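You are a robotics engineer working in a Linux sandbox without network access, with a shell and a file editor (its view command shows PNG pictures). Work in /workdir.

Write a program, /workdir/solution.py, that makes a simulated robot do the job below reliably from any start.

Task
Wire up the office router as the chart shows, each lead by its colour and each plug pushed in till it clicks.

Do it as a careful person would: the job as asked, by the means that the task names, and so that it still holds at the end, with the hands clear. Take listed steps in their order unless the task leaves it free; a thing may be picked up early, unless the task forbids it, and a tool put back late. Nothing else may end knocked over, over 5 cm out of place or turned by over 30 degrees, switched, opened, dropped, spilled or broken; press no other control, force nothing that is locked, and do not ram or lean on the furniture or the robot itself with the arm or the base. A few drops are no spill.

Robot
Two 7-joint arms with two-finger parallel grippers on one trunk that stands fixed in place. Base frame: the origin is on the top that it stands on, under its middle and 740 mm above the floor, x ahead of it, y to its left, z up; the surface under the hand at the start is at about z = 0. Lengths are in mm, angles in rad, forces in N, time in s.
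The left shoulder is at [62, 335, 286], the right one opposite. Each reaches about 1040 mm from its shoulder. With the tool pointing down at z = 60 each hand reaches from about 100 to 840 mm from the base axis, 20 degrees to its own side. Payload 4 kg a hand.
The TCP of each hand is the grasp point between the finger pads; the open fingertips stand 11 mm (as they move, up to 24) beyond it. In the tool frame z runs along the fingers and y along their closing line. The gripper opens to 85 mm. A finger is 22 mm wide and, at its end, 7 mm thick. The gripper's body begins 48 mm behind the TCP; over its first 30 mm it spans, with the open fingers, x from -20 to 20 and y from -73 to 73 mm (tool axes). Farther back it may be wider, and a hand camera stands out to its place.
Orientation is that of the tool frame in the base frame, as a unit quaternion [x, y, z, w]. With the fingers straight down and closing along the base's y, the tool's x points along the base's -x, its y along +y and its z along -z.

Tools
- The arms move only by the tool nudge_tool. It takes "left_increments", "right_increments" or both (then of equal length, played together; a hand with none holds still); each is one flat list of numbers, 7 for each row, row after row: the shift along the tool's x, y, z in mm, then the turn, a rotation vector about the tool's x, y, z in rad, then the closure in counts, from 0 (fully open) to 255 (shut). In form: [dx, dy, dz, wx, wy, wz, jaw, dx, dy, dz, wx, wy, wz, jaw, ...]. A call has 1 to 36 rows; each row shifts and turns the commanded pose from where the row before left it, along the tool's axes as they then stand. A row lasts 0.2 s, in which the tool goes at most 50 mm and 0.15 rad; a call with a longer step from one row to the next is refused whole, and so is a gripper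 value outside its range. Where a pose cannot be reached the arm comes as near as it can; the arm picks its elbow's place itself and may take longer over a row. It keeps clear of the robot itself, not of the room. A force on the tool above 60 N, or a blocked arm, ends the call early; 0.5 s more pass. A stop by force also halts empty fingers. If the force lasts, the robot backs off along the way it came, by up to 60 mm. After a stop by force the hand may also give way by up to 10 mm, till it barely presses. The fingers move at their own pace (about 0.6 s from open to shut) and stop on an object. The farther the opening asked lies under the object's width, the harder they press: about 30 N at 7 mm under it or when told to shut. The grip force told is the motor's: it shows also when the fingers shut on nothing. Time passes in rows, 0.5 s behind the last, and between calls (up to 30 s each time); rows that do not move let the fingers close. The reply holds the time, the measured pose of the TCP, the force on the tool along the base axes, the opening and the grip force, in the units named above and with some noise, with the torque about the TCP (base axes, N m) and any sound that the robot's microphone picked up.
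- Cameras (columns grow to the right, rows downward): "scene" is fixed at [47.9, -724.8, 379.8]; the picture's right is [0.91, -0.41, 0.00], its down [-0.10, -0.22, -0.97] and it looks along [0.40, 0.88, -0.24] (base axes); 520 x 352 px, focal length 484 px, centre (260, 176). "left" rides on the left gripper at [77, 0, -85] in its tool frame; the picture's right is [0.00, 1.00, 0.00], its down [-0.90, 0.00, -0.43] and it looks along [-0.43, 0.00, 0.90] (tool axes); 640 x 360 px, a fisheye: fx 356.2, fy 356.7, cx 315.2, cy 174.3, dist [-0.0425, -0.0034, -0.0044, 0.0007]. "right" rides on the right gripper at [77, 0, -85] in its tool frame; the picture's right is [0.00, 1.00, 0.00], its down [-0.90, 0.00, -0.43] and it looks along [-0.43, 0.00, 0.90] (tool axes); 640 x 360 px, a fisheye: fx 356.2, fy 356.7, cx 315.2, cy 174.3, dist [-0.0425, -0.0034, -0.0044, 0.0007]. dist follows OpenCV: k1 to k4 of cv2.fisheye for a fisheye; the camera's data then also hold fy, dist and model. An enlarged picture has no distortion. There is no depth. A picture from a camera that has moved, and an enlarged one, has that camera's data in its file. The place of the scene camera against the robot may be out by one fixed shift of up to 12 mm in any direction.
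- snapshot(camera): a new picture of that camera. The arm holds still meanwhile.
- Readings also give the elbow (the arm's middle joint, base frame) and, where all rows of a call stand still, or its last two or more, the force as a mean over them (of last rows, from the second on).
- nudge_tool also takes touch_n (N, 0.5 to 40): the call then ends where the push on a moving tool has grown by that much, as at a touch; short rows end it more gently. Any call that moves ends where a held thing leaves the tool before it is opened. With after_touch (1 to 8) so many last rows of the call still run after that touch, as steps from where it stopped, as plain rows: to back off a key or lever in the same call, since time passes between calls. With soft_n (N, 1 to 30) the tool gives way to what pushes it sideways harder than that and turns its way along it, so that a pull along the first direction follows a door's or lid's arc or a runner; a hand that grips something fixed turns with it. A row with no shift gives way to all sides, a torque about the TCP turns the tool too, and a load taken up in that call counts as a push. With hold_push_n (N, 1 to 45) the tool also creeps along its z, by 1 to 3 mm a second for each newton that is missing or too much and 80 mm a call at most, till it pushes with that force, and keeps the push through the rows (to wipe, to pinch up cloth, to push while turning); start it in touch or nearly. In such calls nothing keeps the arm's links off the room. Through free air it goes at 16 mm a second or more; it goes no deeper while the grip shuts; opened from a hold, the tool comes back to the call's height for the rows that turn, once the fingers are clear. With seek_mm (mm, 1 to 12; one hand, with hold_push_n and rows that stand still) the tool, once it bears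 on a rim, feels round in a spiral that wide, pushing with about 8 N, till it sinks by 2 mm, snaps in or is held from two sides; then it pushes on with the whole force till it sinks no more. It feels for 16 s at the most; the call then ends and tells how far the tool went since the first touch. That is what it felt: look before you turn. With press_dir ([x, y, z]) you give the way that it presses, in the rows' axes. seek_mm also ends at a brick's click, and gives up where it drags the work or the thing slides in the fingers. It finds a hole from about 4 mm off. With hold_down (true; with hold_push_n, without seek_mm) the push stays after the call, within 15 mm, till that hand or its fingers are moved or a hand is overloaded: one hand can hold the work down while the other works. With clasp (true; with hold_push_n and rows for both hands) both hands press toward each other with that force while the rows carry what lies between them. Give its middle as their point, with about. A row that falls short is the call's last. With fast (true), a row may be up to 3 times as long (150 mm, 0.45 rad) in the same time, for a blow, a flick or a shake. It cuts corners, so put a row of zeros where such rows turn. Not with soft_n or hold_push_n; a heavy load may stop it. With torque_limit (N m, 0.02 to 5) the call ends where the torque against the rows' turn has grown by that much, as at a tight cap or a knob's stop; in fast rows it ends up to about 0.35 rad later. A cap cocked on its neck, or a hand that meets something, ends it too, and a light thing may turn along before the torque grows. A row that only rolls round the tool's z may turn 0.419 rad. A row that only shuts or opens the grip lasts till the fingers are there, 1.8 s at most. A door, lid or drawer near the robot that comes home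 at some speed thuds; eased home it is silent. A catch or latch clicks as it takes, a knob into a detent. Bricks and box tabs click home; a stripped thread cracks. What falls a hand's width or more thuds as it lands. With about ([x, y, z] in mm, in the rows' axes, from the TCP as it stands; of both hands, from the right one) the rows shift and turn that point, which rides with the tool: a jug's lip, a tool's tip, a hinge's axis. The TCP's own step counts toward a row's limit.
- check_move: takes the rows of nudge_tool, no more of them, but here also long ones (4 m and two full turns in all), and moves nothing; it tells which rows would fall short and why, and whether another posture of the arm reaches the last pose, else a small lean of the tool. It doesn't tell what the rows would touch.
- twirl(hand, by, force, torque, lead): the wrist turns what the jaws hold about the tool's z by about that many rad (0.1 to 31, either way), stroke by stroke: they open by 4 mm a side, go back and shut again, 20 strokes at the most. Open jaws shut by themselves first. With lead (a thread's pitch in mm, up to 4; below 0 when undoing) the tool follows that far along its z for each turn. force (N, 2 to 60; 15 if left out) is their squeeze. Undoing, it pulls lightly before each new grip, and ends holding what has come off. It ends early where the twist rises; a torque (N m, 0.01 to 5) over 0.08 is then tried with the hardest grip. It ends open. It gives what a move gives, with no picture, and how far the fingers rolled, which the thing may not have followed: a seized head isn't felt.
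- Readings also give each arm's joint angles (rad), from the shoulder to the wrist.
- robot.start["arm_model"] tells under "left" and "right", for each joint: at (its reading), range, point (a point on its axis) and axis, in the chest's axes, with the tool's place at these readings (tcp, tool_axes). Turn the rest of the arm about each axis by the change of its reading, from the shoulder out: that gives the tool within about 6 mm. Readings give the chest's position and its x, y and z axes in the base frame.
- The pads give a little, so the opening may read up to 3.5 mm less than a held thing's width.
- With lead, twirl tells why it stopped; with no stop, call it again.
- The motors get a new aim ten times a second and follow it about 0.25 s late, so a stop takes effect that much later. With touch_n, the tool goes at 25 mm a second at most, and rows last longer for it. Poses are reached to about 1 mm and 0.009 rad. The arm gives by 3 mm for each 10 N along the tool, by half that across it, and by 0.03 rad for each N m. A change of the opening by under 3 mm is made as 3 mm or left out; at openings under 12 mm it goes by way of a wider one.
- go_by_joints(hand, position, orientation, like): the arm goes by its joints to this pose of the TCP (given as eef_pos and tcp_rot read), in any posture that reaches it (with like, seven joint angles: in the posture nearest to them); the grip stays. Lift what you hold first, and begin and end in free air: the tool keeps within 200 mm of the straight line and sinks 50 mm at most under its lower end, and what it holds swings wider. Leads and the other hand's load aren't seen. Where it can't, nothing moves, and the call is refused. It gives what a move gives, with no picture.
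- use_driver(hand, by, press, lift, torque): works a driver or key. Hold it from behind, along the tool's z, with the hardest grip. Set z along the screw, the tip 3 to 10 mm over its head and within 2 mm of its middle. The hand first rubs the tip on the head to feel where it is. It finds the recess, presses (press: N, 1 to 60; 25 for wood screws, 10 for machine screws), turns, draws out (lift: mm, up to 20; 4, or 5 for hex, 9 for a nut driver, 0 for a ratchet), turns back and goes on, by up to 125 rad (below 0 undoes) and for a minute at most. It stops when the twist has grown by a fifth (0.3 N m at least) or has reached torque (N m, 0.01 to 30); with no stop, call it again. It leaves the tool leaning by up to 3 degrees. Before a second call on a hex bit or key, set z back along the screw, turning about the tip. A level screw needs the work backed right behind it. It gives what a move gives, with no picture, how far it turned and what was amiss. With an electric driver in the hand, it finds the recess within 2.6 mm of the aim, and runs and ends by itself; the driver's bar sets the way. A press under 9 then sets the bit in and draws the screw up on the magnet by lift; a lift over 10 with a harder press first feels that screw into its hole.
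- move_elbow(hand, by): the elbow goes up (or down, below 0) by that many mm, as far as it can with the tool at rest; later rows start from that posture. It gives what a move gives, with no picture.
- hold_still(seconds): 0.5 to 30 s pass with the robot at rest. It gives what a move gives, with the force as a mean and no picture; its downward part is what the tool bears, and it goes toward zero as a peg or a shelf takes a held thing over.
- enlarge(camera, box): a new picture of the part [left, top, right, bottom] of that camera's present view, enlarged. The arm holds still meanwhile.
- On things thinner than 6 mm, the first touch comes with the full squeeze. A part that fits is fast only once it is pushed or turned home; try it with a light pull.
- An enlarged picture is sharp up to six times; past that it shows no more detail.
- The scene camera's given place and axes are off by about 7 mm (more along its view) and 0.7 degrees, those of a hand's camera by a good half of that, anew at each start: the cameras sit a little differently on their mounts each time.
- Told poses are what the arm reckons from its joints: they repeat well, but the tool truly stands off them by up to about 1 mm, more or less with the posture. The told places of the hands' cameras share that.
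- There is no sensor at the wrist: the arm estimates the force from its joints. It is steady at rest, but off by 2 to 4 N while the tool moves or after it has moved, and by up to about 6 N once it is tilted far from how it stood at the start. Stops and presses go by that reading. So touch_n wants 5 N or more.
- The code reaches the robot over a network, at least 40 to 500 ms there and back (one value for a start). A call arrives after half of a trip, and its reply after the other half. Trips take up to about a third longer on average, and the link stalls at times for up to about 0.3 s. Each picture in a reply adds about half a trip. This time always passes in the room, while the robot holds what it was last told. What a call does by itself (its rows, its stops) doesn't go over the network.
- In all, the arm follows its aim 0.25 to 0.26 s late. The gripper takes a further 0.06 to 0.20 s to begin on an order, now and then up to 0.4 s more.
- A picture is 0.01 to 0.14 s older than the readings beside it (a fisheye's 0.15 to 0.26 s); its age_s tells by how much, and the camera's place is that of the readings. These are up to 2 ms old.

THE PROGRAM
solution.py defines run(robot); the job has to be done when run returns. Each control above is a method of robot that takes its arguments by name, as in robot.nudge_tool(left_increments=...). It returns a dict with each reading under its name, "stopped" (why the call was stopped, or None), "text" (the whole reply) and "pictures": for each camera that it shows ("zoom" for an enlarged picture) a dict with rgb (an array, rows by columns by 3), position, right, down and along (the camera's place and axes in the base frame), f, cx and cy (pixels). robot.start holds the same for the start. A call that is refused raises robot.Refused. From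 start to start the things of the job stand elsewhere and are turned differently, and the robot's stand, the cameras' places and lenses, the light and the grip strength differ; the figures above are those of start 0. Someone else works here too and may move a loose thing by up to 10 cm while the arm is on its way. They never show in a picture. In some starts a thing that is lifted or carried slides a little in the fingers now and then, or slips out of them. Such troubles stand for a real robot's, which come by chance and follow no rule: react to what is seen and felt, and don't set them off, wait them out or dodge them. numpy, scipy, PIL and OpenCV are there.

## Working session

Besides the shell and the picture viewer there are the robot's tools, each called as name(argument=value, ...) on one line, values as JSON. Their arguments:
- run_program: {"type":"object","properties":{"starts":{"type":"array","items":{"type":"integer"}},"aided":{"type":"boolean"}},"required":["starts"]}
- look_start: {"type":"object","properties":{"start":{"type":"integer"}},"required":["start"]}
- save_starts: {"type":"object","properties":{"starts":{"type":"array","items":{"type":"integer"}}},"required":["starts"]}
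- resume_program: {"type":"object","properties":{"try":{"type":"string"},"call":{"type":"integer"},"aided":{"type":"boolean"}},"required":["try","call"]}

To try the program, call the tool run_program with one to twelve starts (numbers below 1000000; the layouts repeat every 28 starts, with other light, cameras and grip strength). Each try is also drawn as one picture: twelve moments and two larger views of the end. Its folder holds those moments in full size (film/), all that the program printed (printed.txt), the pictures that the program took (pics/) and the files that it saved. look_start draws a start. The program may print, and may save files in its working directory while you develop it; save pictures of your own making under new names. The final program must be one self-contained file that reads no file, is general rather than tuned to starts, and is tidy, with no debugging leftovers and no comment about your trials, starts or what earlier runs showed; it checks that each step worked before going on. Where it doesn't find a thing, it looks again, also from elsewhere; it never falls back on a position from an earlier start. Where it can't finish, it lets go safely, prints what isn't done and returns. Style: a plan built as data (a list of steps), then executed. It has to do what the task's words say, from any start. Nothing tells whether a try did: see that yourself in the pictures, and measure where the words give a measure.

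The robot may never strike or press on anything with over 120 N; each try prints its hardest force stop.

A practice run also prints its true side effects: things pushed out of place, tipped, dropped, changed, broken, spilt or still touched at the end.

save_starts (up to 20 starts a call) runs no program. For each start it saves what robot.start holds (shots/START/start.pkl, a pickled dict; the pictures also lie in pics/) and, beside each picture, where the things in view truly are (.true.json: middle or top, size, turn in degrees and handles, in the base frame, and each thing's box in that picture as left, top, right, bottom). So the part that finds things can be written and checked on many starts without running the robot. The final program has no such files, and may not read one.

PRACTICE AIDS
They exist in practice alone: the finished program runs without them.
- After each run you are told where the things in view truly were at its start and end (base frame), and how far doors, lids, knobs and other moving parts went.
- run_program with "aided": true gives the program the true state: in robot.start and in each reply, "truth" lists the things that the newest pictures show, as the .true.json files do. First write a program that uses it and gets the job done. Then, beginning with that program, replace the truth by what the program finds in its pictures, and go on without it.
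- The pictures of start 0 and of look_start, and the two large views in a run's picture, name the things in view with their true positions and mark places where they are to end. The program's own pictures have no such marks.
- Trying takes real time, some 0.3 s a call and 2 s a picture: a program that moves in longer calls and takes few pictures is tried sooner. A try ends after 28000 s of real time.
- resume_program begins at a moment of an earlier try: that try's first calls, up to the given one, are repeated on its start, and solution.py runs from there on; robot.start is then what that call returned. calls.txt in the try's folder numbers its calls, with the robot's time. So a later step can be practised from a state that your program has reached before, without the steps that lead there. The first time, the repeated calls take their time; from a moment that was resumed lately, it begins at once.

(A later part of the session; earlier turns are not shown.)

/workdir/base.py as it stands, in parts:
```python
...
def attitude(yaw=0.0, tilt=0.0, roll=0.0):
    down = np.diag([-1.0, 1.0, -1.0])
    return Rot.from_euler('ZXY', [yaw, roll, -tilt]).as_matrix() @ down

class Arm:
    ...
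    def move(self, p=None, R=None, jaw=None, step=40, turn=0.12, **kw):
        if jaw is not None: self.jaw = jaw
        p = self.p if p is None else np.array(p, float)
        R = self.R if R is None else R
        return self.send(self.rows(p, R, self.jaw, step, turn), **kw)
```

View /workdir/v/a.png

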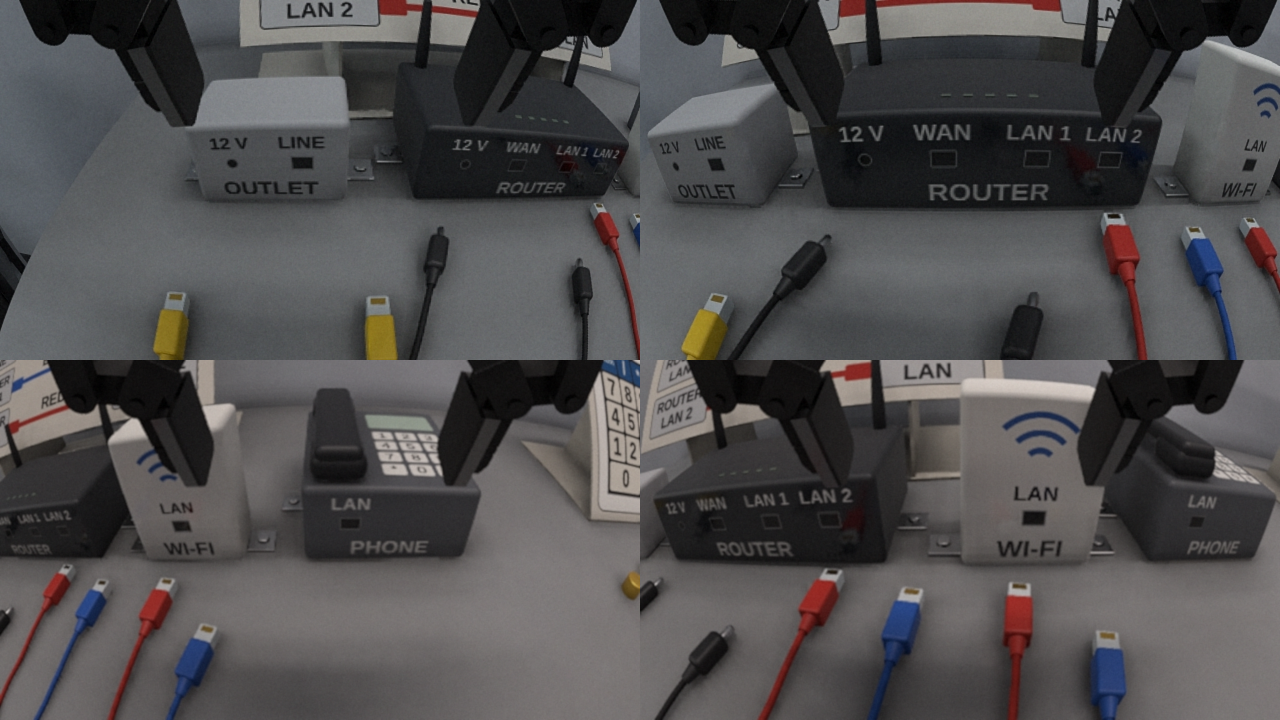

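View /workdir/v/b.png

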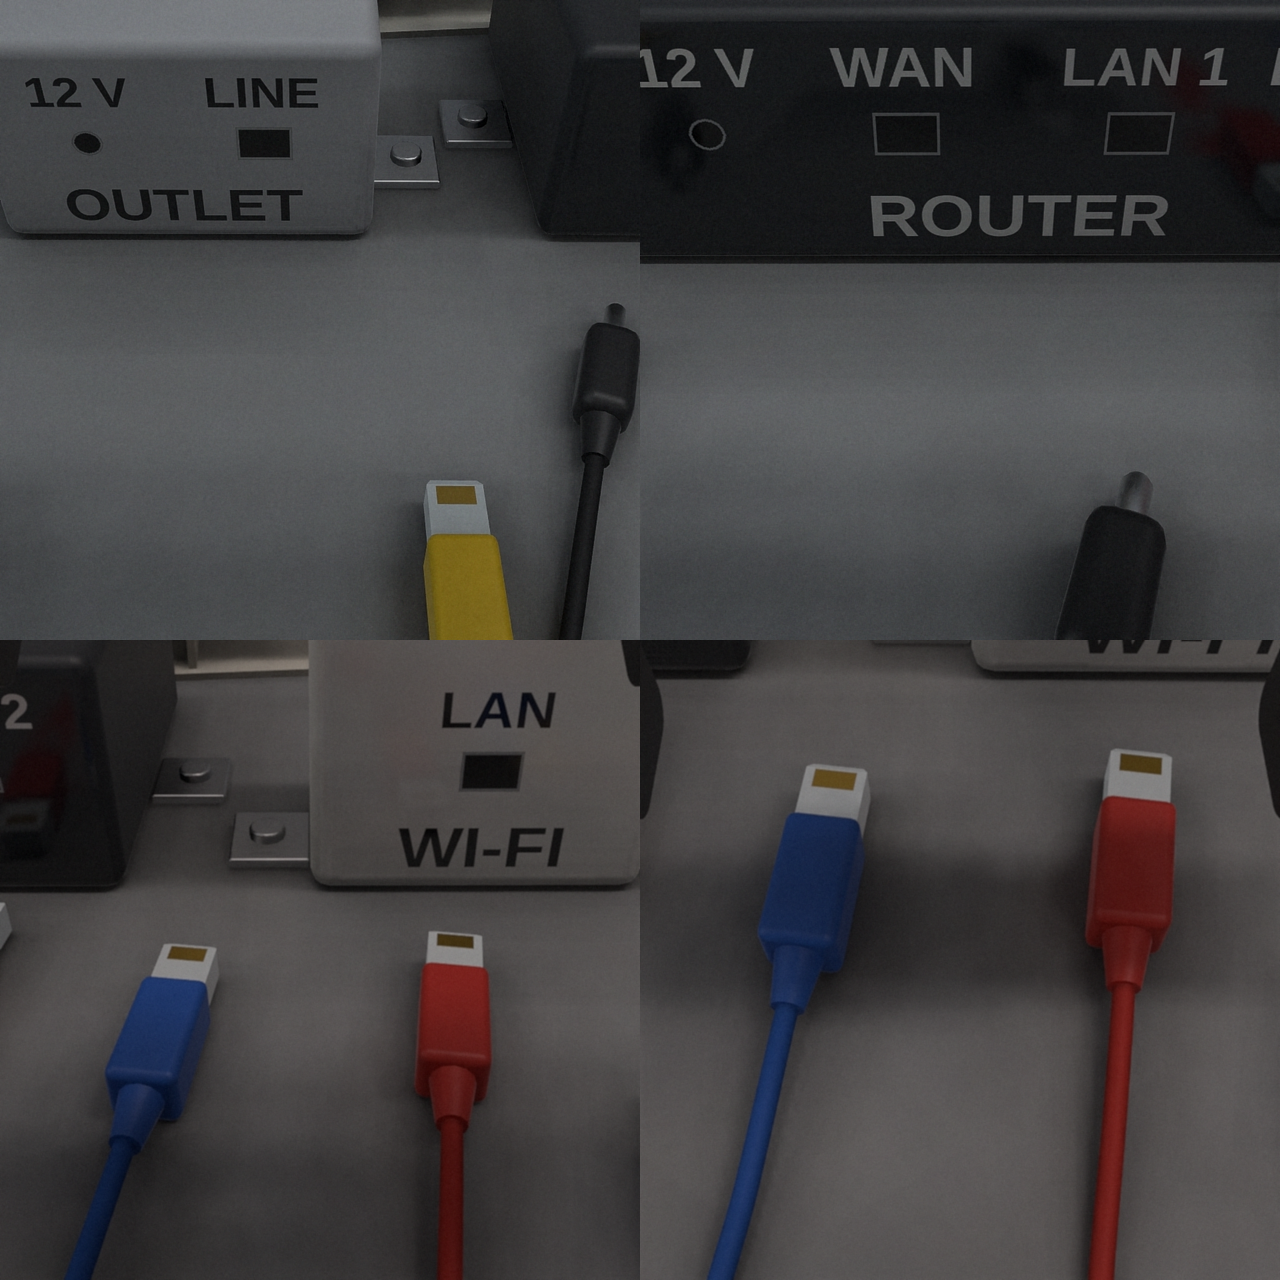

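```bash
cd /workdir; cat > geo.py <<'E'
import numpy as np, cv2, json, pickle
def axes(c): return np.array([c['right'], c['down'], c['along']], float)
def project(c, P):
    q = (np.asarray(P, float) - c['position']) @ axes(c).T
    if 'dist' in c:
        r = np.hypot(q[..., 0], q[..., 1]); th = np.arctan2(r, q[..., 2]); k = c['dist']
        d = th * (1 + k[0]*th**2 + k[1]*th**4 + k[2]*th**6 + k[3]*th**8) / np.maximum(r, 1e-9)
        return np.stack([c['cx'] + c['f']*q[..., 0]*d, c['cy'] + c['fy']*q[..., 1]*d], -1)
    return np.stack([c['cx'] + c['f']*q[..., 0]/q[..., 2], c['cy'] + c['f']*q[..., 1]/q[..., 2]], -1)
def ray(c, uv):
    uv = np.asarray(uv, float)
    x = (uv[..., 0] - c['cx']) / c['f']; y = (uv[..., 1] - c['cy']) / c.get('fy', c['f'])
    if 'dist' in c:
        d = np.hypot(x, y); th = d.copy(); k = c['dist']
        for _ in range(10): th = d / (1 + k[0]*th**2 + k[1]*th**4 + k[2]*th**6 + k[3]*th**8)
        s = np.sin(th) / np.maximum(d, 1e-9)
        v = np.stack([x*s, y*s, np.cos(th)], -1)
    else:
        v = np.stack([x, y, np.ones_like(x)], -1)
    v = v @ axes(c)
    return v / np.linalg.norm(v, axis=-1, keepdims=True)
def onplane(c, uv, n, d):
    v = ray(c, uv); n = np.array(n, float); p = np.array(c['position'])
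    return p + v * ((d - p @ n) / (v @ n))[..., None]
def tri(obs):
    A = np.zeros((3, 3)); b = np.zeros(3)
    for c, uv in obs:
        v = ray(c, uv); M = np.eye(3) - np.outer(v, v); A += M; b += M @ c['position']
    return np.linalg.solve(A, b)
def load(path):
    c = json.load(open(path + '.json')); c['position'] = np.array(c['position'])
    c['rgb'] = cv2.imread(path + '.png')[:, :, ::-1].copy(); return c
def warp(c, o, u, v, w, h):
    i, j = np.meshgrid(np.arange(w), np.arange(h))
    P = np.array(o, float) + i[..., None]*np.array(u, float) + j[..., None]*np.array(v, float)
    m = project(c, P).astype(np.float32)
    return cv2.remap(c['rgb'], m[..., 0], m[..., 1], cv2.INTER_LINEAR)
E
python3 - <<'E'
from geo import *
p='runs/004_start0/pics/'
A,B,C,D=[load(p+n) for n in ('005_left','008_left','014_right','018_right')]
f=lambda x,y:(639-x%640,359-y%360)
print('out12',tri([(A,f(232,163)),(B,f(676,166))]))
print('line',tri([(A,f(302,163)),(B,f(715,164))]))
print('r12',tri([(A,f(465,164)),(B,f(865,160))]))
print('wan',tri([(A,f(517,166)),(B,f(943,158))]), tri([(D,f(717,524)),(B,f(943,158))]))
print('lan1',tri([(A,f(566,167)),(B,f(1037,158))]), tri([(D,f(771,522)),(B,f(1037,158))]))
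print('lan2', tri([(D,f(830,520)),(B,f(1109,159))]))
print('wifi', tri([(D,f(1034,518)),(C,f(181,526))]))
print('phone', tri([(D,f(1197,522)),(C,f(350,524))]))
ims=[]
for c in (A,B,D,C):
    ims.append(warp(c,[450,330,130],[0,-1/2.5,0],[0,0,-1/2.5],1700,340))
cv2.imwrite('v/a.png',np.vstack(ims)[:,:,::-1])
E
```

```text
out12 [436.85274181 289.6189776   41.03498503]
line [435.28595252 243.39466271  41.94236748]
r12 [435.39236702 134.38239527  41.90719553]
wan [434.43603098  91.83317826  42.61934034] [447.00136593  92.93312154  34.35670757]
lan1 [434.67222291  42.00124851  42.81777732] [442.67492018  40.2113547   36.92901644]
lan2 [440.25013533  -2.94644873  38.53266808]
wifi [ 447.68066024 -120.35324586   33.8977088 ]
phone [ 448.58923097 -240.25699567   33.48397521]
```

View /workdir/v/a.png

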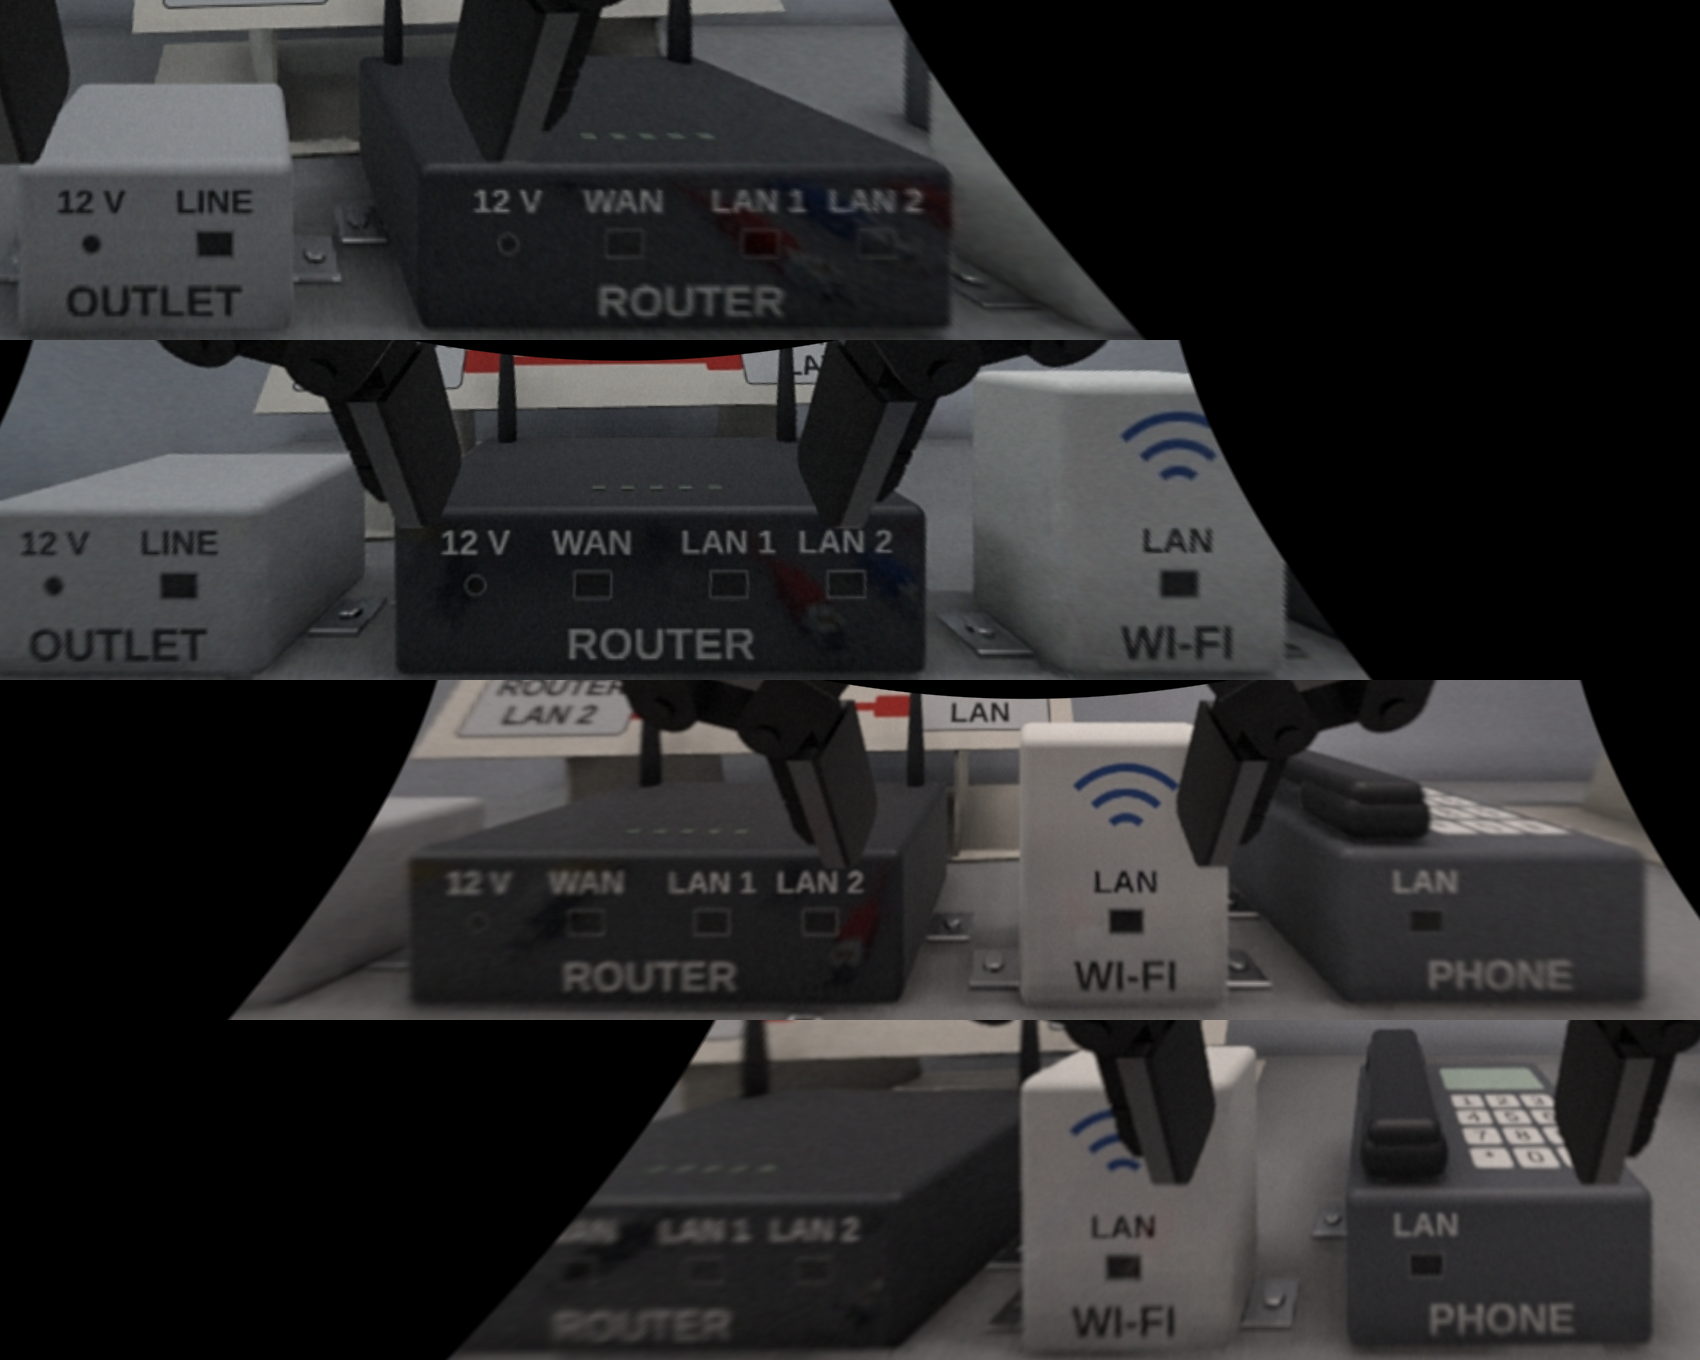

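```bash
cd /workdir; python3 - <<'E'
from geo import *
from scipy.spatial.transform import Rotation as Rot
ims=[]
for s,h in ((3,'left'),(10,'left'),(9,'right')):
    d=pickle.load(open(f'shots/{s}/start.pkl','rb'))
    c=d['pictures'][h]; R=Rot.from_quat(d[h+'_tcp_rot']).as_matrix(); p=np.array(d[h+'_eef_pos'])
    im=(255*(c['rgb']/255.)**0.55).astype(np.uint8)
    K=3
    im=cv2.resize(im[200:],None,fx=K,fy=K,interpolation=cv2.INTER_CUBIC)
    g=d[h+'_finger_gap']/2
    for sg in (1,-1):
        for a,b in (([-11,g,11],[-11,g,-26]),([-11,g,11],[11,g,11]),([11,g,11],[11,g+7,11]),([11,g,11],[11,g,-26]),([11,g+7,11],[11,g+7,-26])):
            P=np.linspace(a,b,10)*[1,sg,1]
            uv=(project(c,P@R.T+p)-[0,200])*K
            for q in uv: cv2.circle(im,tuple(np.round(q).astype(int)),1,(255,0,0),-1)
    ims.append(im)
    print({k:v for k,v in c.items() if k!='rgb'}, R.T@(c['position']-p))
cv2.imwrite('v/a.png',np.vstack(ims)[:,:,::-1])
for s in range(28):
    d=pickle.load(open(f'shots/{s}/start.pkl','rb'))
    o=[]
    for h in ('left','right'):
        c=d['pictures'][h]; R=Rot.from_quat(d[h+'_tcp_rot']).as_matrix(); p=np.array(d[h+'_eef_pos'])
        o+=[np.round(R.T@(c['position']-p),1), np.round(R.T@c['along'],3), c['f'],c['cx'],c['cy'],c['rgb'].shape[:2]]
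    print(s,*o)
E
```

```text
{'position': array([355.9, 154.2, 434.3]), 'right': array([-1.1e-03,  1.0e+00, -9.0e-04]), 'down': array([0.903 , 0.0013, 0.4298]), 'along': array([ 4.298e-01, -4.000e-04, -9.030e-01]), 'f': 356.2, 'cx': 315.2, 'cy': 174.3, 'fy': 356.7, 'dist': array([-0.0425, -0.0034, -0.0044,  0.0007]), 'model': 'fisheye', 'age_s': 0.217} [ 77.1  -0.3 -84.3]
{'position': array([285.5, 100.9, 431.7]), 'right': array([ 2.5e-03,  1.0e+00, -7.0e-04]), 'down': array([ 0.9019, -0.0019,  0.4319]), 'along': array([ 0.4319, -0.0017, -0.9019]), 'f': 356.2, 'cx': 315.2, 'cy': 174.3, 'fy': 356.7, 'dist': array([-0.0425, -0.0034, -0.0044,  0.0007]), 'model': 'fisheye', 'age_s': 0.228} [ 7.68310459e+01  3.10459379e-02 -8.45540621e+01]
{'position': array([ 419.5, -221.3,  392.6]), 'right': array([-8.e-04,  1.e+00,  9.e-04]), 'down': array([9.019e-01, 3.000e-04, 4.319e-01]), 'along': array([ 0.4319,  0.0011, -0.9019]), 'f': 356.2, 'cx': 315.2, 'cy': 174.3, 'fy': 356.7, 'dist': array([-0.0425, -0.0034, -0.0044,  0.0007]), 'model': 'fisheye', 'age_s': 0.209} [ 76.6   0.6 -84.6]
0 [ 77.   -0.1 -84.4] [-0.431 -0.     0.903] 356.2 315.2 174.3 (360, 640) [ 76.4   0.8 -84.3] [-0.432  0.     0.902] 356.2 315.2 174.3 (360, 640)
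1 [ 76.9  -0.4 -84.5] [-0.429  0.001  0.903] 356.2 315.2 174.3 (360, 640) [ 76.5   0.5 -84.3] [-0.43   0.001  0.903] 356.2 315.2 174.3 (360, 640)
2 [ 76.7   0.2 -84.3] [-0.431  0.     0.903] 356.2 315.2 174.3 (360, 640) [ 77.1  -0.5 -84.8] [-0.431 -0.     0.902] 356.2 315.2 174.3 (360, 640)
3 [ 77.1  -0.3 -84.3] [-0.43  -0.     0.903] 356.2 315.2 174.3 (360, 640) [ 75.9   0.7 -84.6] [-0.429 -0.     0.903] 356.2 315.2 174.3 (360, 640)
4 [ 76.9  -0.3 -84.2] [-0.432 -0.     0.902] 356.2 315.2 174.3 (360, 640) [ 75.9  -0.2 -84.1] [-0.431 -0.     0.902] 356.2 315.2 174.3 (360, 640)
5 [ 76.8  -0.1 -84.9] [-0.43  -0.002  0.903] 356.2 315.2 174.3 (360, 640) [ 76.5   0.4 -84.5] [-0.431 -0.003  0.902] 356.2 315.2 174.3 (360, 640)
6 [ 77.    0.1 -84.5] [-0.431  0.     0.902] 356.2 315.2 174.3 (360, 640) [ 77.   -0.8 -84.4] [-0.431  0.     0.903] 356.2 315.2 174.3 (360, 640)
7 [ 76.8  -0.1 -84.4] [-0.431  0.001  0.902] 356.2 315.2 174.3 (360, 640) [ 77.1   0.9 -84.4] [-0.43  -0.     0.903] 356.2 315.2 174.3 (360, 640)
8 [ 77.1   0.4 -84.7] [-0.43   0.     0.903] 356.2 315.2 174.3 (360, 640) [ 76.2  -0.2 -84.3] [-0.429  0.001  0.903] 356.2 315.2 174.3 (360, 640)
9 [ 76.9   0.  -84.6] [-0.432  0.     0.902] 356.2 315.2 174.3 (360, 640) [ 76.6   0.6 -84.6] [-0.432  0.001  0.902] 356.2 315.2 174.3 (360, 640)
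10 [ 76.8   0.  -84.6] [-0.43   0.     0.903] 356.2 315.2 174.3 (360, 640) [ 76.9  -1.3 -84.4] [-0.431  0.     0.902] 356.2 315.2 174.3 (360, 640)
11 [ 76.8  -0.4 -84.6] [-0.431  0.     0.903] 356.2 315.2 174.3 (360, 640) [ 76.7   1.1 -84.5] [-0.432  0.001  0.902] 356.2 315.2 174.3 (360, 640)
12 [ 76.7  -0.2 -84.3] [-0.431 -0.001  0.903] 356.2 315.2 174.3 (360, 640) [ 77.5   0.7 -84.6] [-0.43  -0.001  0.903] 356.2 315.2 174.3 (360, 640)
13 [ 76.9   0.1 -84.6] [-0.43  -0.     0.903] 356.2 315.2 174.3 (360, 640) [ 76.7  -1.  -84.5] [-0.429  0.001  0.903] 356.2 315.2 174.3 (360, 640)
14 [ 76.9   0.1 -84.5] [-0.43  -0.001  0.903] 356.2 315.2 174.3 (360, 640) [ 76.    0.2 -84.6] [-0.429 -0.001  0.903] 356.2 315.2 174.3 (360, 640)
15 [ 76.8   0.1 -84.6] [-0.429 -0.     0.903] 356.2 315.2 174.3 (360, 640) [ 76.7  -1.1 -84.3] [-0.429 -0.     0.903] 356.2 315.2 174.3 (360, 640)
16 [ 77.1   0.  -84.2] [-0.43   0.     0.903] 356.2 315.2 174.3 (360, 640) [ 76.2  -0.4 -84.2] [-0.43   0.002  0.903] 356.2 315.2 174.3 (360, 640)
17 [ 76.8   0.4 -84.5] [-0.431  0.001  0.902] 356.2 315.2 174.3 (360, 640) [ 76.6  -0.6 -84.5] [-0.431  0.001  0.902] 356.2 315.2 174.3 (360, 640)
18 [ 76.9   0.2 -84.6] [-0.43   0.001  0.903] 356.2 315.2 174.3 (360, 640) [ 76.8  -0.9 -84.1] [-0.43  -0.     0.903] 356.2 315.2 174.3 (360, 640)
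19 [ 76.5  -0.2 -84.3] [-0.429 -0.     0.903] 356.2 315.2 174.3 (360, 640) [ 76.3   0.4 -84.6] [-0.429 -0.     0.903] 356.2 315.2 174.3 (360, 640)
20 [ 76.6   0.1 -84.6] [-0.429 -0.     0.903] 356.2 315.2 174.3 (360, 640) [ 77.6  -0.8 -84.4] [-0.429  0.001  0.903] 356.2 315.2 174.3 (360, 640)
21 [ 77.3   0.2 -84.5] [-0.43   0.001  0.903] 356.2 315.2 174.3 (360, 640) [ 76.2  -0.8 -84.5] [-0.43   0.002  0.903] 356.2 315.2 174.3 (360, 640)
22 [ 76.9   0.  -84.4] [-0.432 -0.001  0.902] 356.2 315.2 174.3 (360, 640) [ 77.4  -0.2 -84.2] [-0.431 -0.001  0.902] 356.2 315.2 174.3 (360, 640)
23 [ 76.9  -0.2 -84.5] [-0.431 -0.001  0.902] 356.2 315.2 174.3 (360, 640) [ 75.9   0.4 -84.4] [-0.431 -0.001  0.902] 356.2 315.2 174.3 (360, 640)
24 [ 77.1  -0.2 -84.9] [-0.431 -0.     0.903] 356.2 315.2 174.3 (360, 640) [ 76.4  -0.6 -84.7] [-0.43   0.     0.903] 356.2 315.2 174.3 (360, 640)
25 [ 77.1  -0.  -84.4] [-0.43   0.     0.903] 356.2 315.2 174.3 (360, 640) [ 75.9  -0.1 -84.6] [-0.43   0.     0.903] 356.2 315.2 174.3 (360, 640)
26 [ 76.7   0.  -84.3] [-0.431  0.     0.902] 356.2 315.2 174.3 (360, 640) [ 76.2   0.7 -84.9] [-0.431  0.     0.903] 356.2 315.2 174.3 (360, 640)
27 [ 76.9  -0.6 -84.4] [-0.431  0.     0.903] 356.2 315.2 174.3 (360, 640) [ 77.3   0.8 -84.3] [-0.431 -0.002  0.902] 356.2 315.2 174.3 (360, 640)
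```

View /workdir/v/a.png

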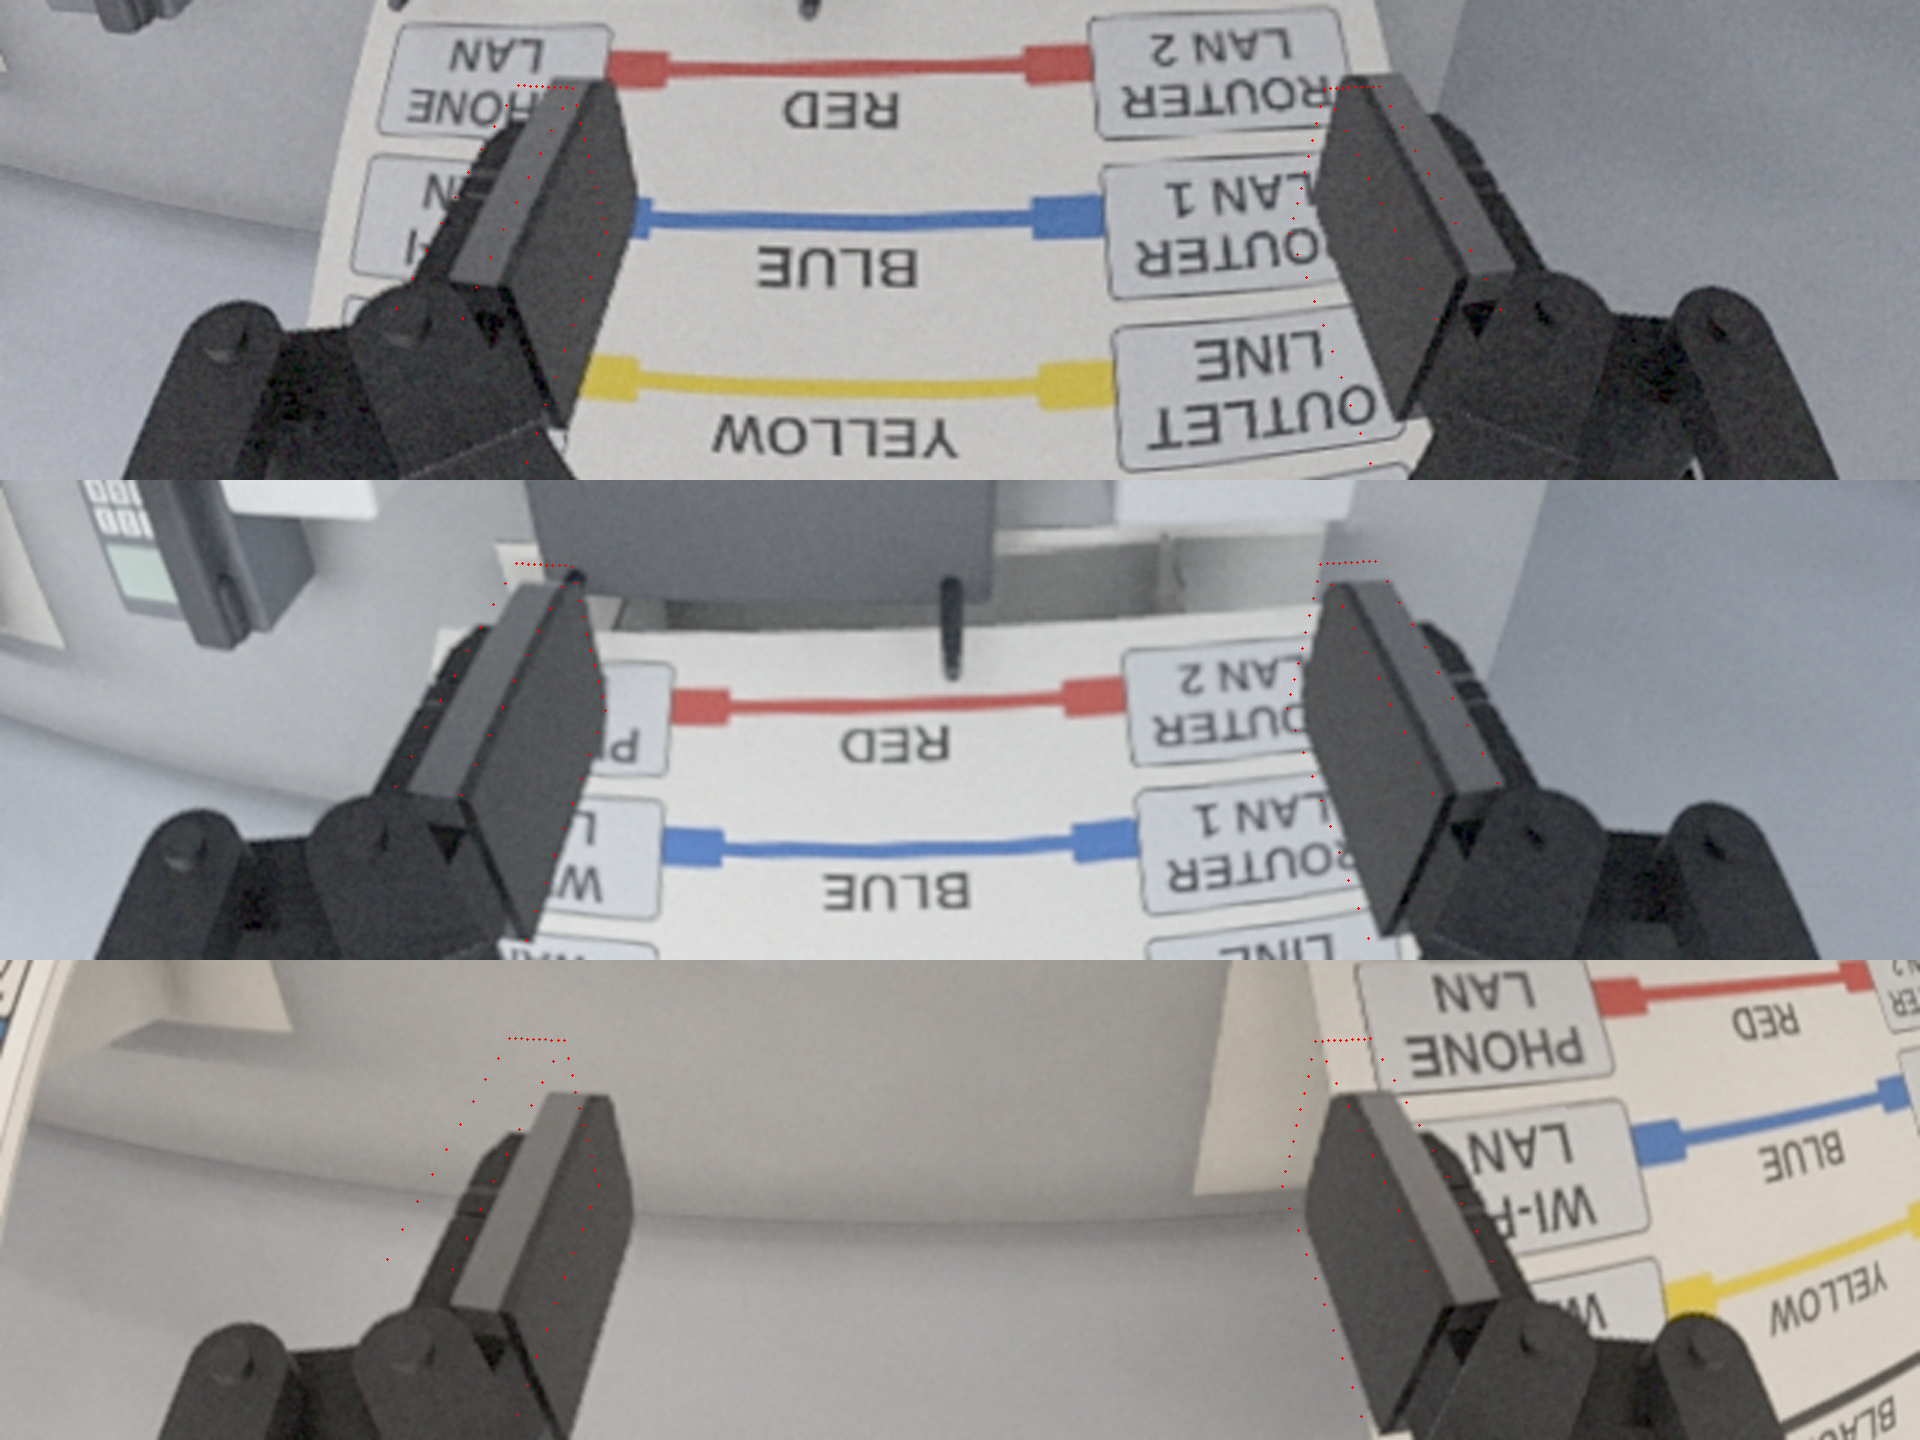

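```bash
cd /workdir; cat > cal.py <<'E'
from geo import *
from scipy.spatial.transform import Rotation as Rot
from scipy.optimize import least_squares
from scipy import ndimage as ndi
def samp(img, uv):
    return ndi.map_coordinates(img, [uv[..., 1], uv[..., 0]], order=1, mode='nearest')
def outline(gap, tip=11.0):
    g = gap / 2; A = []; T = []; O = []
    for s in (1, -1):
        for a, b, o, n in (([-11, g, tip-2], [-11, g, tip-33], [0,-1,0], 24), ([-9, g, tip], [9, g, tip], [0,-1,0], 12),
                        ([11, g+1, tip], [11, g+6, tip], [0,0,1], 8), ([11, g+7, tip-1], [11, g+7, tip-7], [0,1,0], 6)):
            m = np.array([1, s, 1.]); P = np.linspace(a, b, n) * m
            A.append(P); t = (P[-1]-P[0]); T.append(np.tile(t/np.linalg.norm(t), (n, 1))); O.append(np.tile(np.array(o)*m, (n, 1)))
    return np.vstack(A), np.vstack(T), np.vstack(O)
NOM_P = np.array([76.8, 0, -84.5]); a_ = np.arcsin(0.4305)
NOM_A = np.array([[0, 1, 0], [-np.cos(a_), 0, -np.sin(a_)], [-np.sin(a_), 0, np.cos(a_)]])
def toolcam(c, x):
    A = Rot.from_rotvec(x[3:]).as_matrix().T @ NOM_A
    return dict(c, position=NOM_P + x[:3] @ NOM_A, right=A[0], down=A[1], along=A[2])
def calibrate(c, gap, dbg=None):
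    g = c['rgb'].astype(np.float32).mean(2)
    lg = np.log(cv2.GaussianBlur(g, (0, 0), 1.0) + 15)
    P, T, O = outline(gap)
    c0 = toolcam(c, np.zeros(6)); uv = project(c0, P)
    t = project(c0, P + T*.1) - uv; N = np.stack([t[:, 1], -t[:, 0]], 1); N /= np.linalg.norm(N, axis=1)[:, None]
    N *= np.sign(((project(c0, P + O*.1) - uv) * N).sum(1))[:, None]
    G = np.stack(np.meshgrid(np.arange(-12, 12.1, .8), np.arange(-12, 12.1, .8), np.arange(-20, 20.1, 2)), -1).reshape(-1, 3)
    U = project(c0, P[None, ::2] - (G @ NOM_A)[:, None])
    sc = np.clip(samp(lg, U + 2*N[::2]) - samp(lg, U - 2*N[::2]), -.3, .5).mean(1)
    x = np.r_[G[sc.argmax()], 0, 0, 0]
    gs = cv2.GaussianBlur(g, (0, 0), .6)
    for w in (4, 2.5, 2.5):
        uv = project(toolcam(c, x), P); s = np.arange(-w, w + .01, .1)
        Q = uv[:, None] + s[None, :, None] * N[:, None]
        d = samp(gs, Q + .5*N[:, None]) - samp(gs, Q - .5*N[:, None])
        pk = d.max(1); ww = np.clip(d - .5*pk[:, None], 0, None) + 1e-9
        e = uv + N * ((ww*s).sum(1)/ww.sum(1))[:, None]; ok = pk > 4
        res = lambda x: np.r_[(((project(toolcam(c, x), P) - e) * N).sum(1))[ok] / .4, x / [5, 5, 8, .007, .007, .007]]
        x = least_squares(res, x, loss='soft_l1', x_scale=[1, 1, 1, .01, .01, .01]).x
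    r = res(x)[:-6] * .4
    return x, sc.max(), np.median(abs(r)), ((project(toolcam(c, x), P) - e) * N).sum(1)
def fix(c, x):
    A = axes(c); A2 = Rot.from_rotvec(x[3:]).as_matrix().T @ A
    return dict(c, position=np.array(c['position']) + x[:3] @ A, right=A2[0], down=A2[1], along=A2[2])
if __name__ == '__main__':
    np.set_printoptions(precision=2, suppress=True, linewidth=200)
    X = []; RR = []
    for s in range(28):
        d = pickle.load(open(f'shots/{s}/start.pkl', 'rb'))
        o = []
        for h in ('left', 'right'):
            x, sc, r, rr = calibrate(d['pictures'][h], d[h + '_finger_gap']); X.append(x); RR.append(rr)
            o += [x[:3], np.degrees(x[3:]), round(sc, 2), round(r, 2)]
        print(s, *o)
    X = np.array(X); print(X.mean(0)*[1,1,1,57,57,57], X.std(0)*[1,1,1,57,57,57]); print(np.median(RR, 0))
    p = 'runs/004_start0/pics/'
    C = [load(p+n) for n in ('005_left', '008_left', '014_right', '018_right', '021_right')]
    xs = [calibrate(c, 85.2)[0] for c in C]
    for x in xs: print(x[:3], np.degrees(x[3:]))
    A, B, C, D = [fix(c, x) for c, x in zip(C[:4], [xs[0], xs[0], xs[3], xs[3]])]
    f = lambda x, y: (639-x % 640, 359-y % 360)
    print('out12',tri([(A,f(232,163)),(B,f(676,166))]))
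    print('line',tri([(A,f(302,163)),(B,f(715,164))]))
    print('r12',tri([(A,f(465,164)),(B,f(865,160))]))
    print('wan',tri([(A,f(517,166)),(B,f(943,158))]), tri([(D,f(717,524)),(B,f(943,158))]))
    print('lan1',tri([(A,f(566,167)),(B,f(1037,158))]), tri([(D,f(771,522)),(B,f(1037,158))]))
    print('lan2', tri([(D,f(830,520)),(B,f(1109,159))]))
    print('wifi', tri([(D,f(1034,518)),(C,f(181,526))]))
    print('phone', tri([(D,f(1197,522)),(C,f(350,524))]))
E
time python3 cal.py
```

```text
0 [ 1.47  3.8  11.06] [1.99 0.2  0.16] 0.44 0.71 [ 0.6   3.17 -4.45] [ 2.61 -0.01  0.08] 0.45 0.73
1 [-3.36  2.22  3.18] [ 2.12  0.52 -0.85] 0.42 0.62 [-3.2   1.61 -1.54] [ 2.02 -0.36  0.2 ] 0.49 0.81
2 [1.29 1.53 4.68] [ 1.72  1.42 -1.04] 0.43 0.52 [-0.44 -0.29 -0.56] [ 1.94  0.33 -0.41] 0.45 0.79
3 [-3.29  4.86 -3.55] [ 1.87 -0.27  0.11] 0.48 0.8 [ 3.12  4.77 -3.6 ] [1.94 0.2  0.53] 0.41 0.77
4 [-1.72  5.52 -4.68] [ 2.26 -0.58 -0.05] 0.4 0.86 [0.51 5.72 2.75] [2.26 0.04 0.1 ] 0.45 0.87
5 [-2.05  1.63  1.27] [ 1.89  0.2  -0.3 ] 0.45 0.73 [-0.8   0.99 -1.54] [ 1.64 -0.75  0.75] 0.44 0.47
6 [ 0.06  1.56 10.42] [ 2.17  0.39 -0.  ] 0.46 0.86 [-1.88  4.7   3.99] [ 1.75  0.02 -0.38] 0.43 0.82
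7 [-0.08  3.62 -0.66] [2.28 0.23 0.32] 0.48 0.75 [-0.99  7.79 -1.31] [1.75 0.21 0.4 ] 0.47 0.84
8 [-5.26  5.27 -2.97] [ 2.21  0.24 -0.76] 0.45 0.46 [-0.28  0.7  -0.39] [ 1.74 -0.52  0.18] 0.45 0.84
9 [-4.48  4.83  1.3 ] [ 1.43  0.53 -0.89] 0.42 0.41 [-3.29 -1.87 -3.49] [ 1.9   0.09 -0.01] 0.48 0.78
10 [-2.45  4.22 -0.41] [ 2.74  0.42 -0.55] 0.44 0.72 [-3.24  4.59  3.48] [1.97 0.19 0.33] 0.49 0.79
11 [-2.23  1.99  5.83] [ 1.81  1.66 -1.58] 0.41 0.51 [ 1.23  0.39 10.45] [ 1.88  0.24 -0.12] 0.46 1.0
12 [ 1.11  1.85 -4.93] [2.3  0.28 0.02] 0.48 0.7 [ 6.42  2.13 -5.99] [2.26 0.29 0.31] 0.45 0.83
13 [-6.25  7.92  4.57] [ 2.09  0.59 -0.43] 0.43 0.58 [ 2.78  5.81 -5.52] [ 2.57 -0.11 -0.23] 0.48 0.69
14 [-5.72  2.39  0.89] [ 1.28  1.74 -1.62] 0.42 0.52 [ 1.99  0.95 -9.01] [ 2.23 -0.   -0.22] 0.48 0.72
15 [ 1.09  3.73 11.65] [ 1.    0.31 -0.21] 0.41 0.81 [3.55 3.1  4.02] [ 1.85 -0.31  0.55] 0.46 0.73
16 [-3.26  3.11  1.56] [ 1.32  2.15 -1.26] 0.43 0.65 [ 3.45  1.97 -1.79] [2.1  0.28 0.08] 0.46 0.75
17 [-2.76  3.26 -2.52] [ 1.6  -0.04  0.11] 0.39 0.65 [ 0.58  1.45 -0.5 ] [ 2.05  0.09 -0.04] 0.48 0.77
18 [2.53 3.96 3.18] [2.46 0.14 0.22] 0.46 0.79 [-1.9   3.1  -0.56] [ 2.56 -0.22  0.  ] 0.46 0.75
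19 [3.97 4.02 0.85] [ 2.97 -0.06  0.03] 0.41 0.9 [-2.72  7.77  0.26] [ 2.94 -0.07 -0.04] 0.43 0.81
20 [-1.1  -0.91 -0.22] [ 2.16 -0.04 -0.28] 0.45 0.74 [ 3.52  6.56 -2.98] [ 2.11  0.01 -0.12] 0.46 0.87
21 [-0.22  3.11 -3.06] [ 2.29 -0.18 -0.2 ] 0.44 0.68 [ 0.12 -9.23  5.11] [0.42 0.   0.45] 0.4 1.1
22 [-5.95  2.69  2.44] [ 1.72  0.47 -0.83] 0.42 0.51 [ 1.85 -0.42 -3.2 ] [ 2.5   0.36 -0.13] 0.45 0.77
23 [-4.62  4.04 -1.17] [ 2.36  0.37 -0.26] 0.43 0.82 [-2.43 -0.46  1.25] [ 1.64  0.1  -0.03] 0.43 0.98
24 [-4.82  3.16  3.58] [ 1.33  1.34 -0.86] 0.43 0.48 [5.04 4.12 6.73] [ 1.7  -0.92  0.59] 0.43 0.59
25 [1.17 2.44 1.56] [2.27 0.79 0.07] 0.45 0.83 [0.37 3.44 0.25] [ 3.13  0.56 -0.36] 0.47 0.74
26 [-5.72  0.58  0.96] [ 2.47  0.25 -0.61] 0.44 0.8 [ 1.08  2.34 -4.54] [2.27 0.39 0.44] 0.45 0.78
27 [3.95 3.45 2.8 ] [2.2  0.03 0.08] 0.48 0.78 [ 0.27 -1.28 -7.66] [2.52 0.17 0.08] 0.47 0.76
[-0.6   2.74  0.49  2.04  0.24 -0.15] [3.   2.72 4.45 0.47 0.55 0.5 ]
[ 1.21  1.16  1.14  1.04  1.    0.92  0.85  0.82  0.7   0.68  0.62  0.54  0.46  0.41  0.35  0.3   0.23  0.15  0.07  0.02 -0.07 -0.13 -0.25 -0.34 -0.01 -1.05 -1.65 -1.87 -1.86 -1.84 -1.83 -1.82 -1.78
 -1.79 -1.78 -1.61  0.96  1.02  1.09  0.96  0.84  0.82  0.85  0.86  0.09 -0.3  -0.27 -0.19 -0.1  -0.01  1.2   1.1   1.05  1.    1.02  0.92  0.88  0.79  0.76  0.68  0.63  0.57  0.5   0.37  0.33  0.26
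  0.22  0.1   0.07 -0.01 -0.1  -0.16 -0.28 -0.31 -0.01 -0.9  -1.54 -1.82 -1.84 -1.82 -1.78 -1.74 -1.72 -1.67 -1.61 -1.56  0.9   1.04  1.16  0.95  0.86  0.86  0.82  0.84  0.06 -0.24 -0.19 -0.14 -0.04
  0.05]
[ 1.98  4.8  10.57] [ 2.59 -0.08  0.19]
[ 1.62  1.71 10.5 ] [-0.15  0.05  0.06]
[ 0.27  3.03 -4.48] [2.51 0.14 0.05]
[ 2.47  1.73 -4.44] [ 1.55 -0.53  0.79]
[ 3.77 -2.96 -4.33] [-0.17 -1.17 -0.03]
out12 [442.8  290.89  31.15]
line [441.02 244.67  32.11]
r12 [440.2  135.91  32.29]
wan [438.71  93.74  33.28] [443.66  93.8   33.02]
lan1 [438.14  44.73  33.86] [442.63  43.72  33.25]
lan2 [443.04   1.04  32.78]
wifi [ 443.22 -120.1    32.58]
phone [ 441.69 -240.28   31.89]
real	0m10.935s
user	0m9.793s
sys	0m1.282s
```

```bash
cd /workdir; cat base.py > solution.py; cat >> solution.py <<'E'
def run(robot):
    L, Rr = Arm(robot, 'left'), Arm(robot, 'right')
    out = []
    d = np.radians
    def shot(A, tag, box=None):
        r = robot.snapshot(camera=A.side) if box is None else robot.enlarge(camera=A.side, box=box)
        out.append(dict(tag=tag, side=A.side, r=r, last=A.r))
    Rr.move([330, -330, 300], attitude())
    for A, s in ((L, 1), (Rr, -1)):
        A.move([330, s*100, 200], attitude(0, d(-25)))
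        shot(A, 'fing', [160, 50, 480, 360]); shot(A, 'fing0')
        A.move(jaw=180); A.move()
        shot(A, 'fing180', [215, 160, 415, 360])
        A.move(jaw=0)
        for p, yaw, tilt in (([370, s*60, 150], 0, 0), ([370, -s*100, 150], 0, 10), ([370, s*60, 150], 50, 0), ([370, s*60, 150], -50, 0), ([380, s*60, 130], 0, 25), ([340, s*200, 150], 0, 0)):
            A.move(p, attitude(d(yaw), d(tilt))); A.move()
            shot(A, 'view')
            print(p, yaw, tilt, A.p, A.R.T @ (out[-1]['r']['pictures'][A.side]['position'] - A.p), np.degrees(Rot.from_matrix(A.R @ attitude(d(yaw), d(tilt)).T).as_rotvec()).round(2))
        A.move([330, s*330, 300], attitude())
    print(out[-1]['r'].keys())
    pickle.dump(out, open('out.pkl', 'wb'))
E
```

```text
(no output)
```

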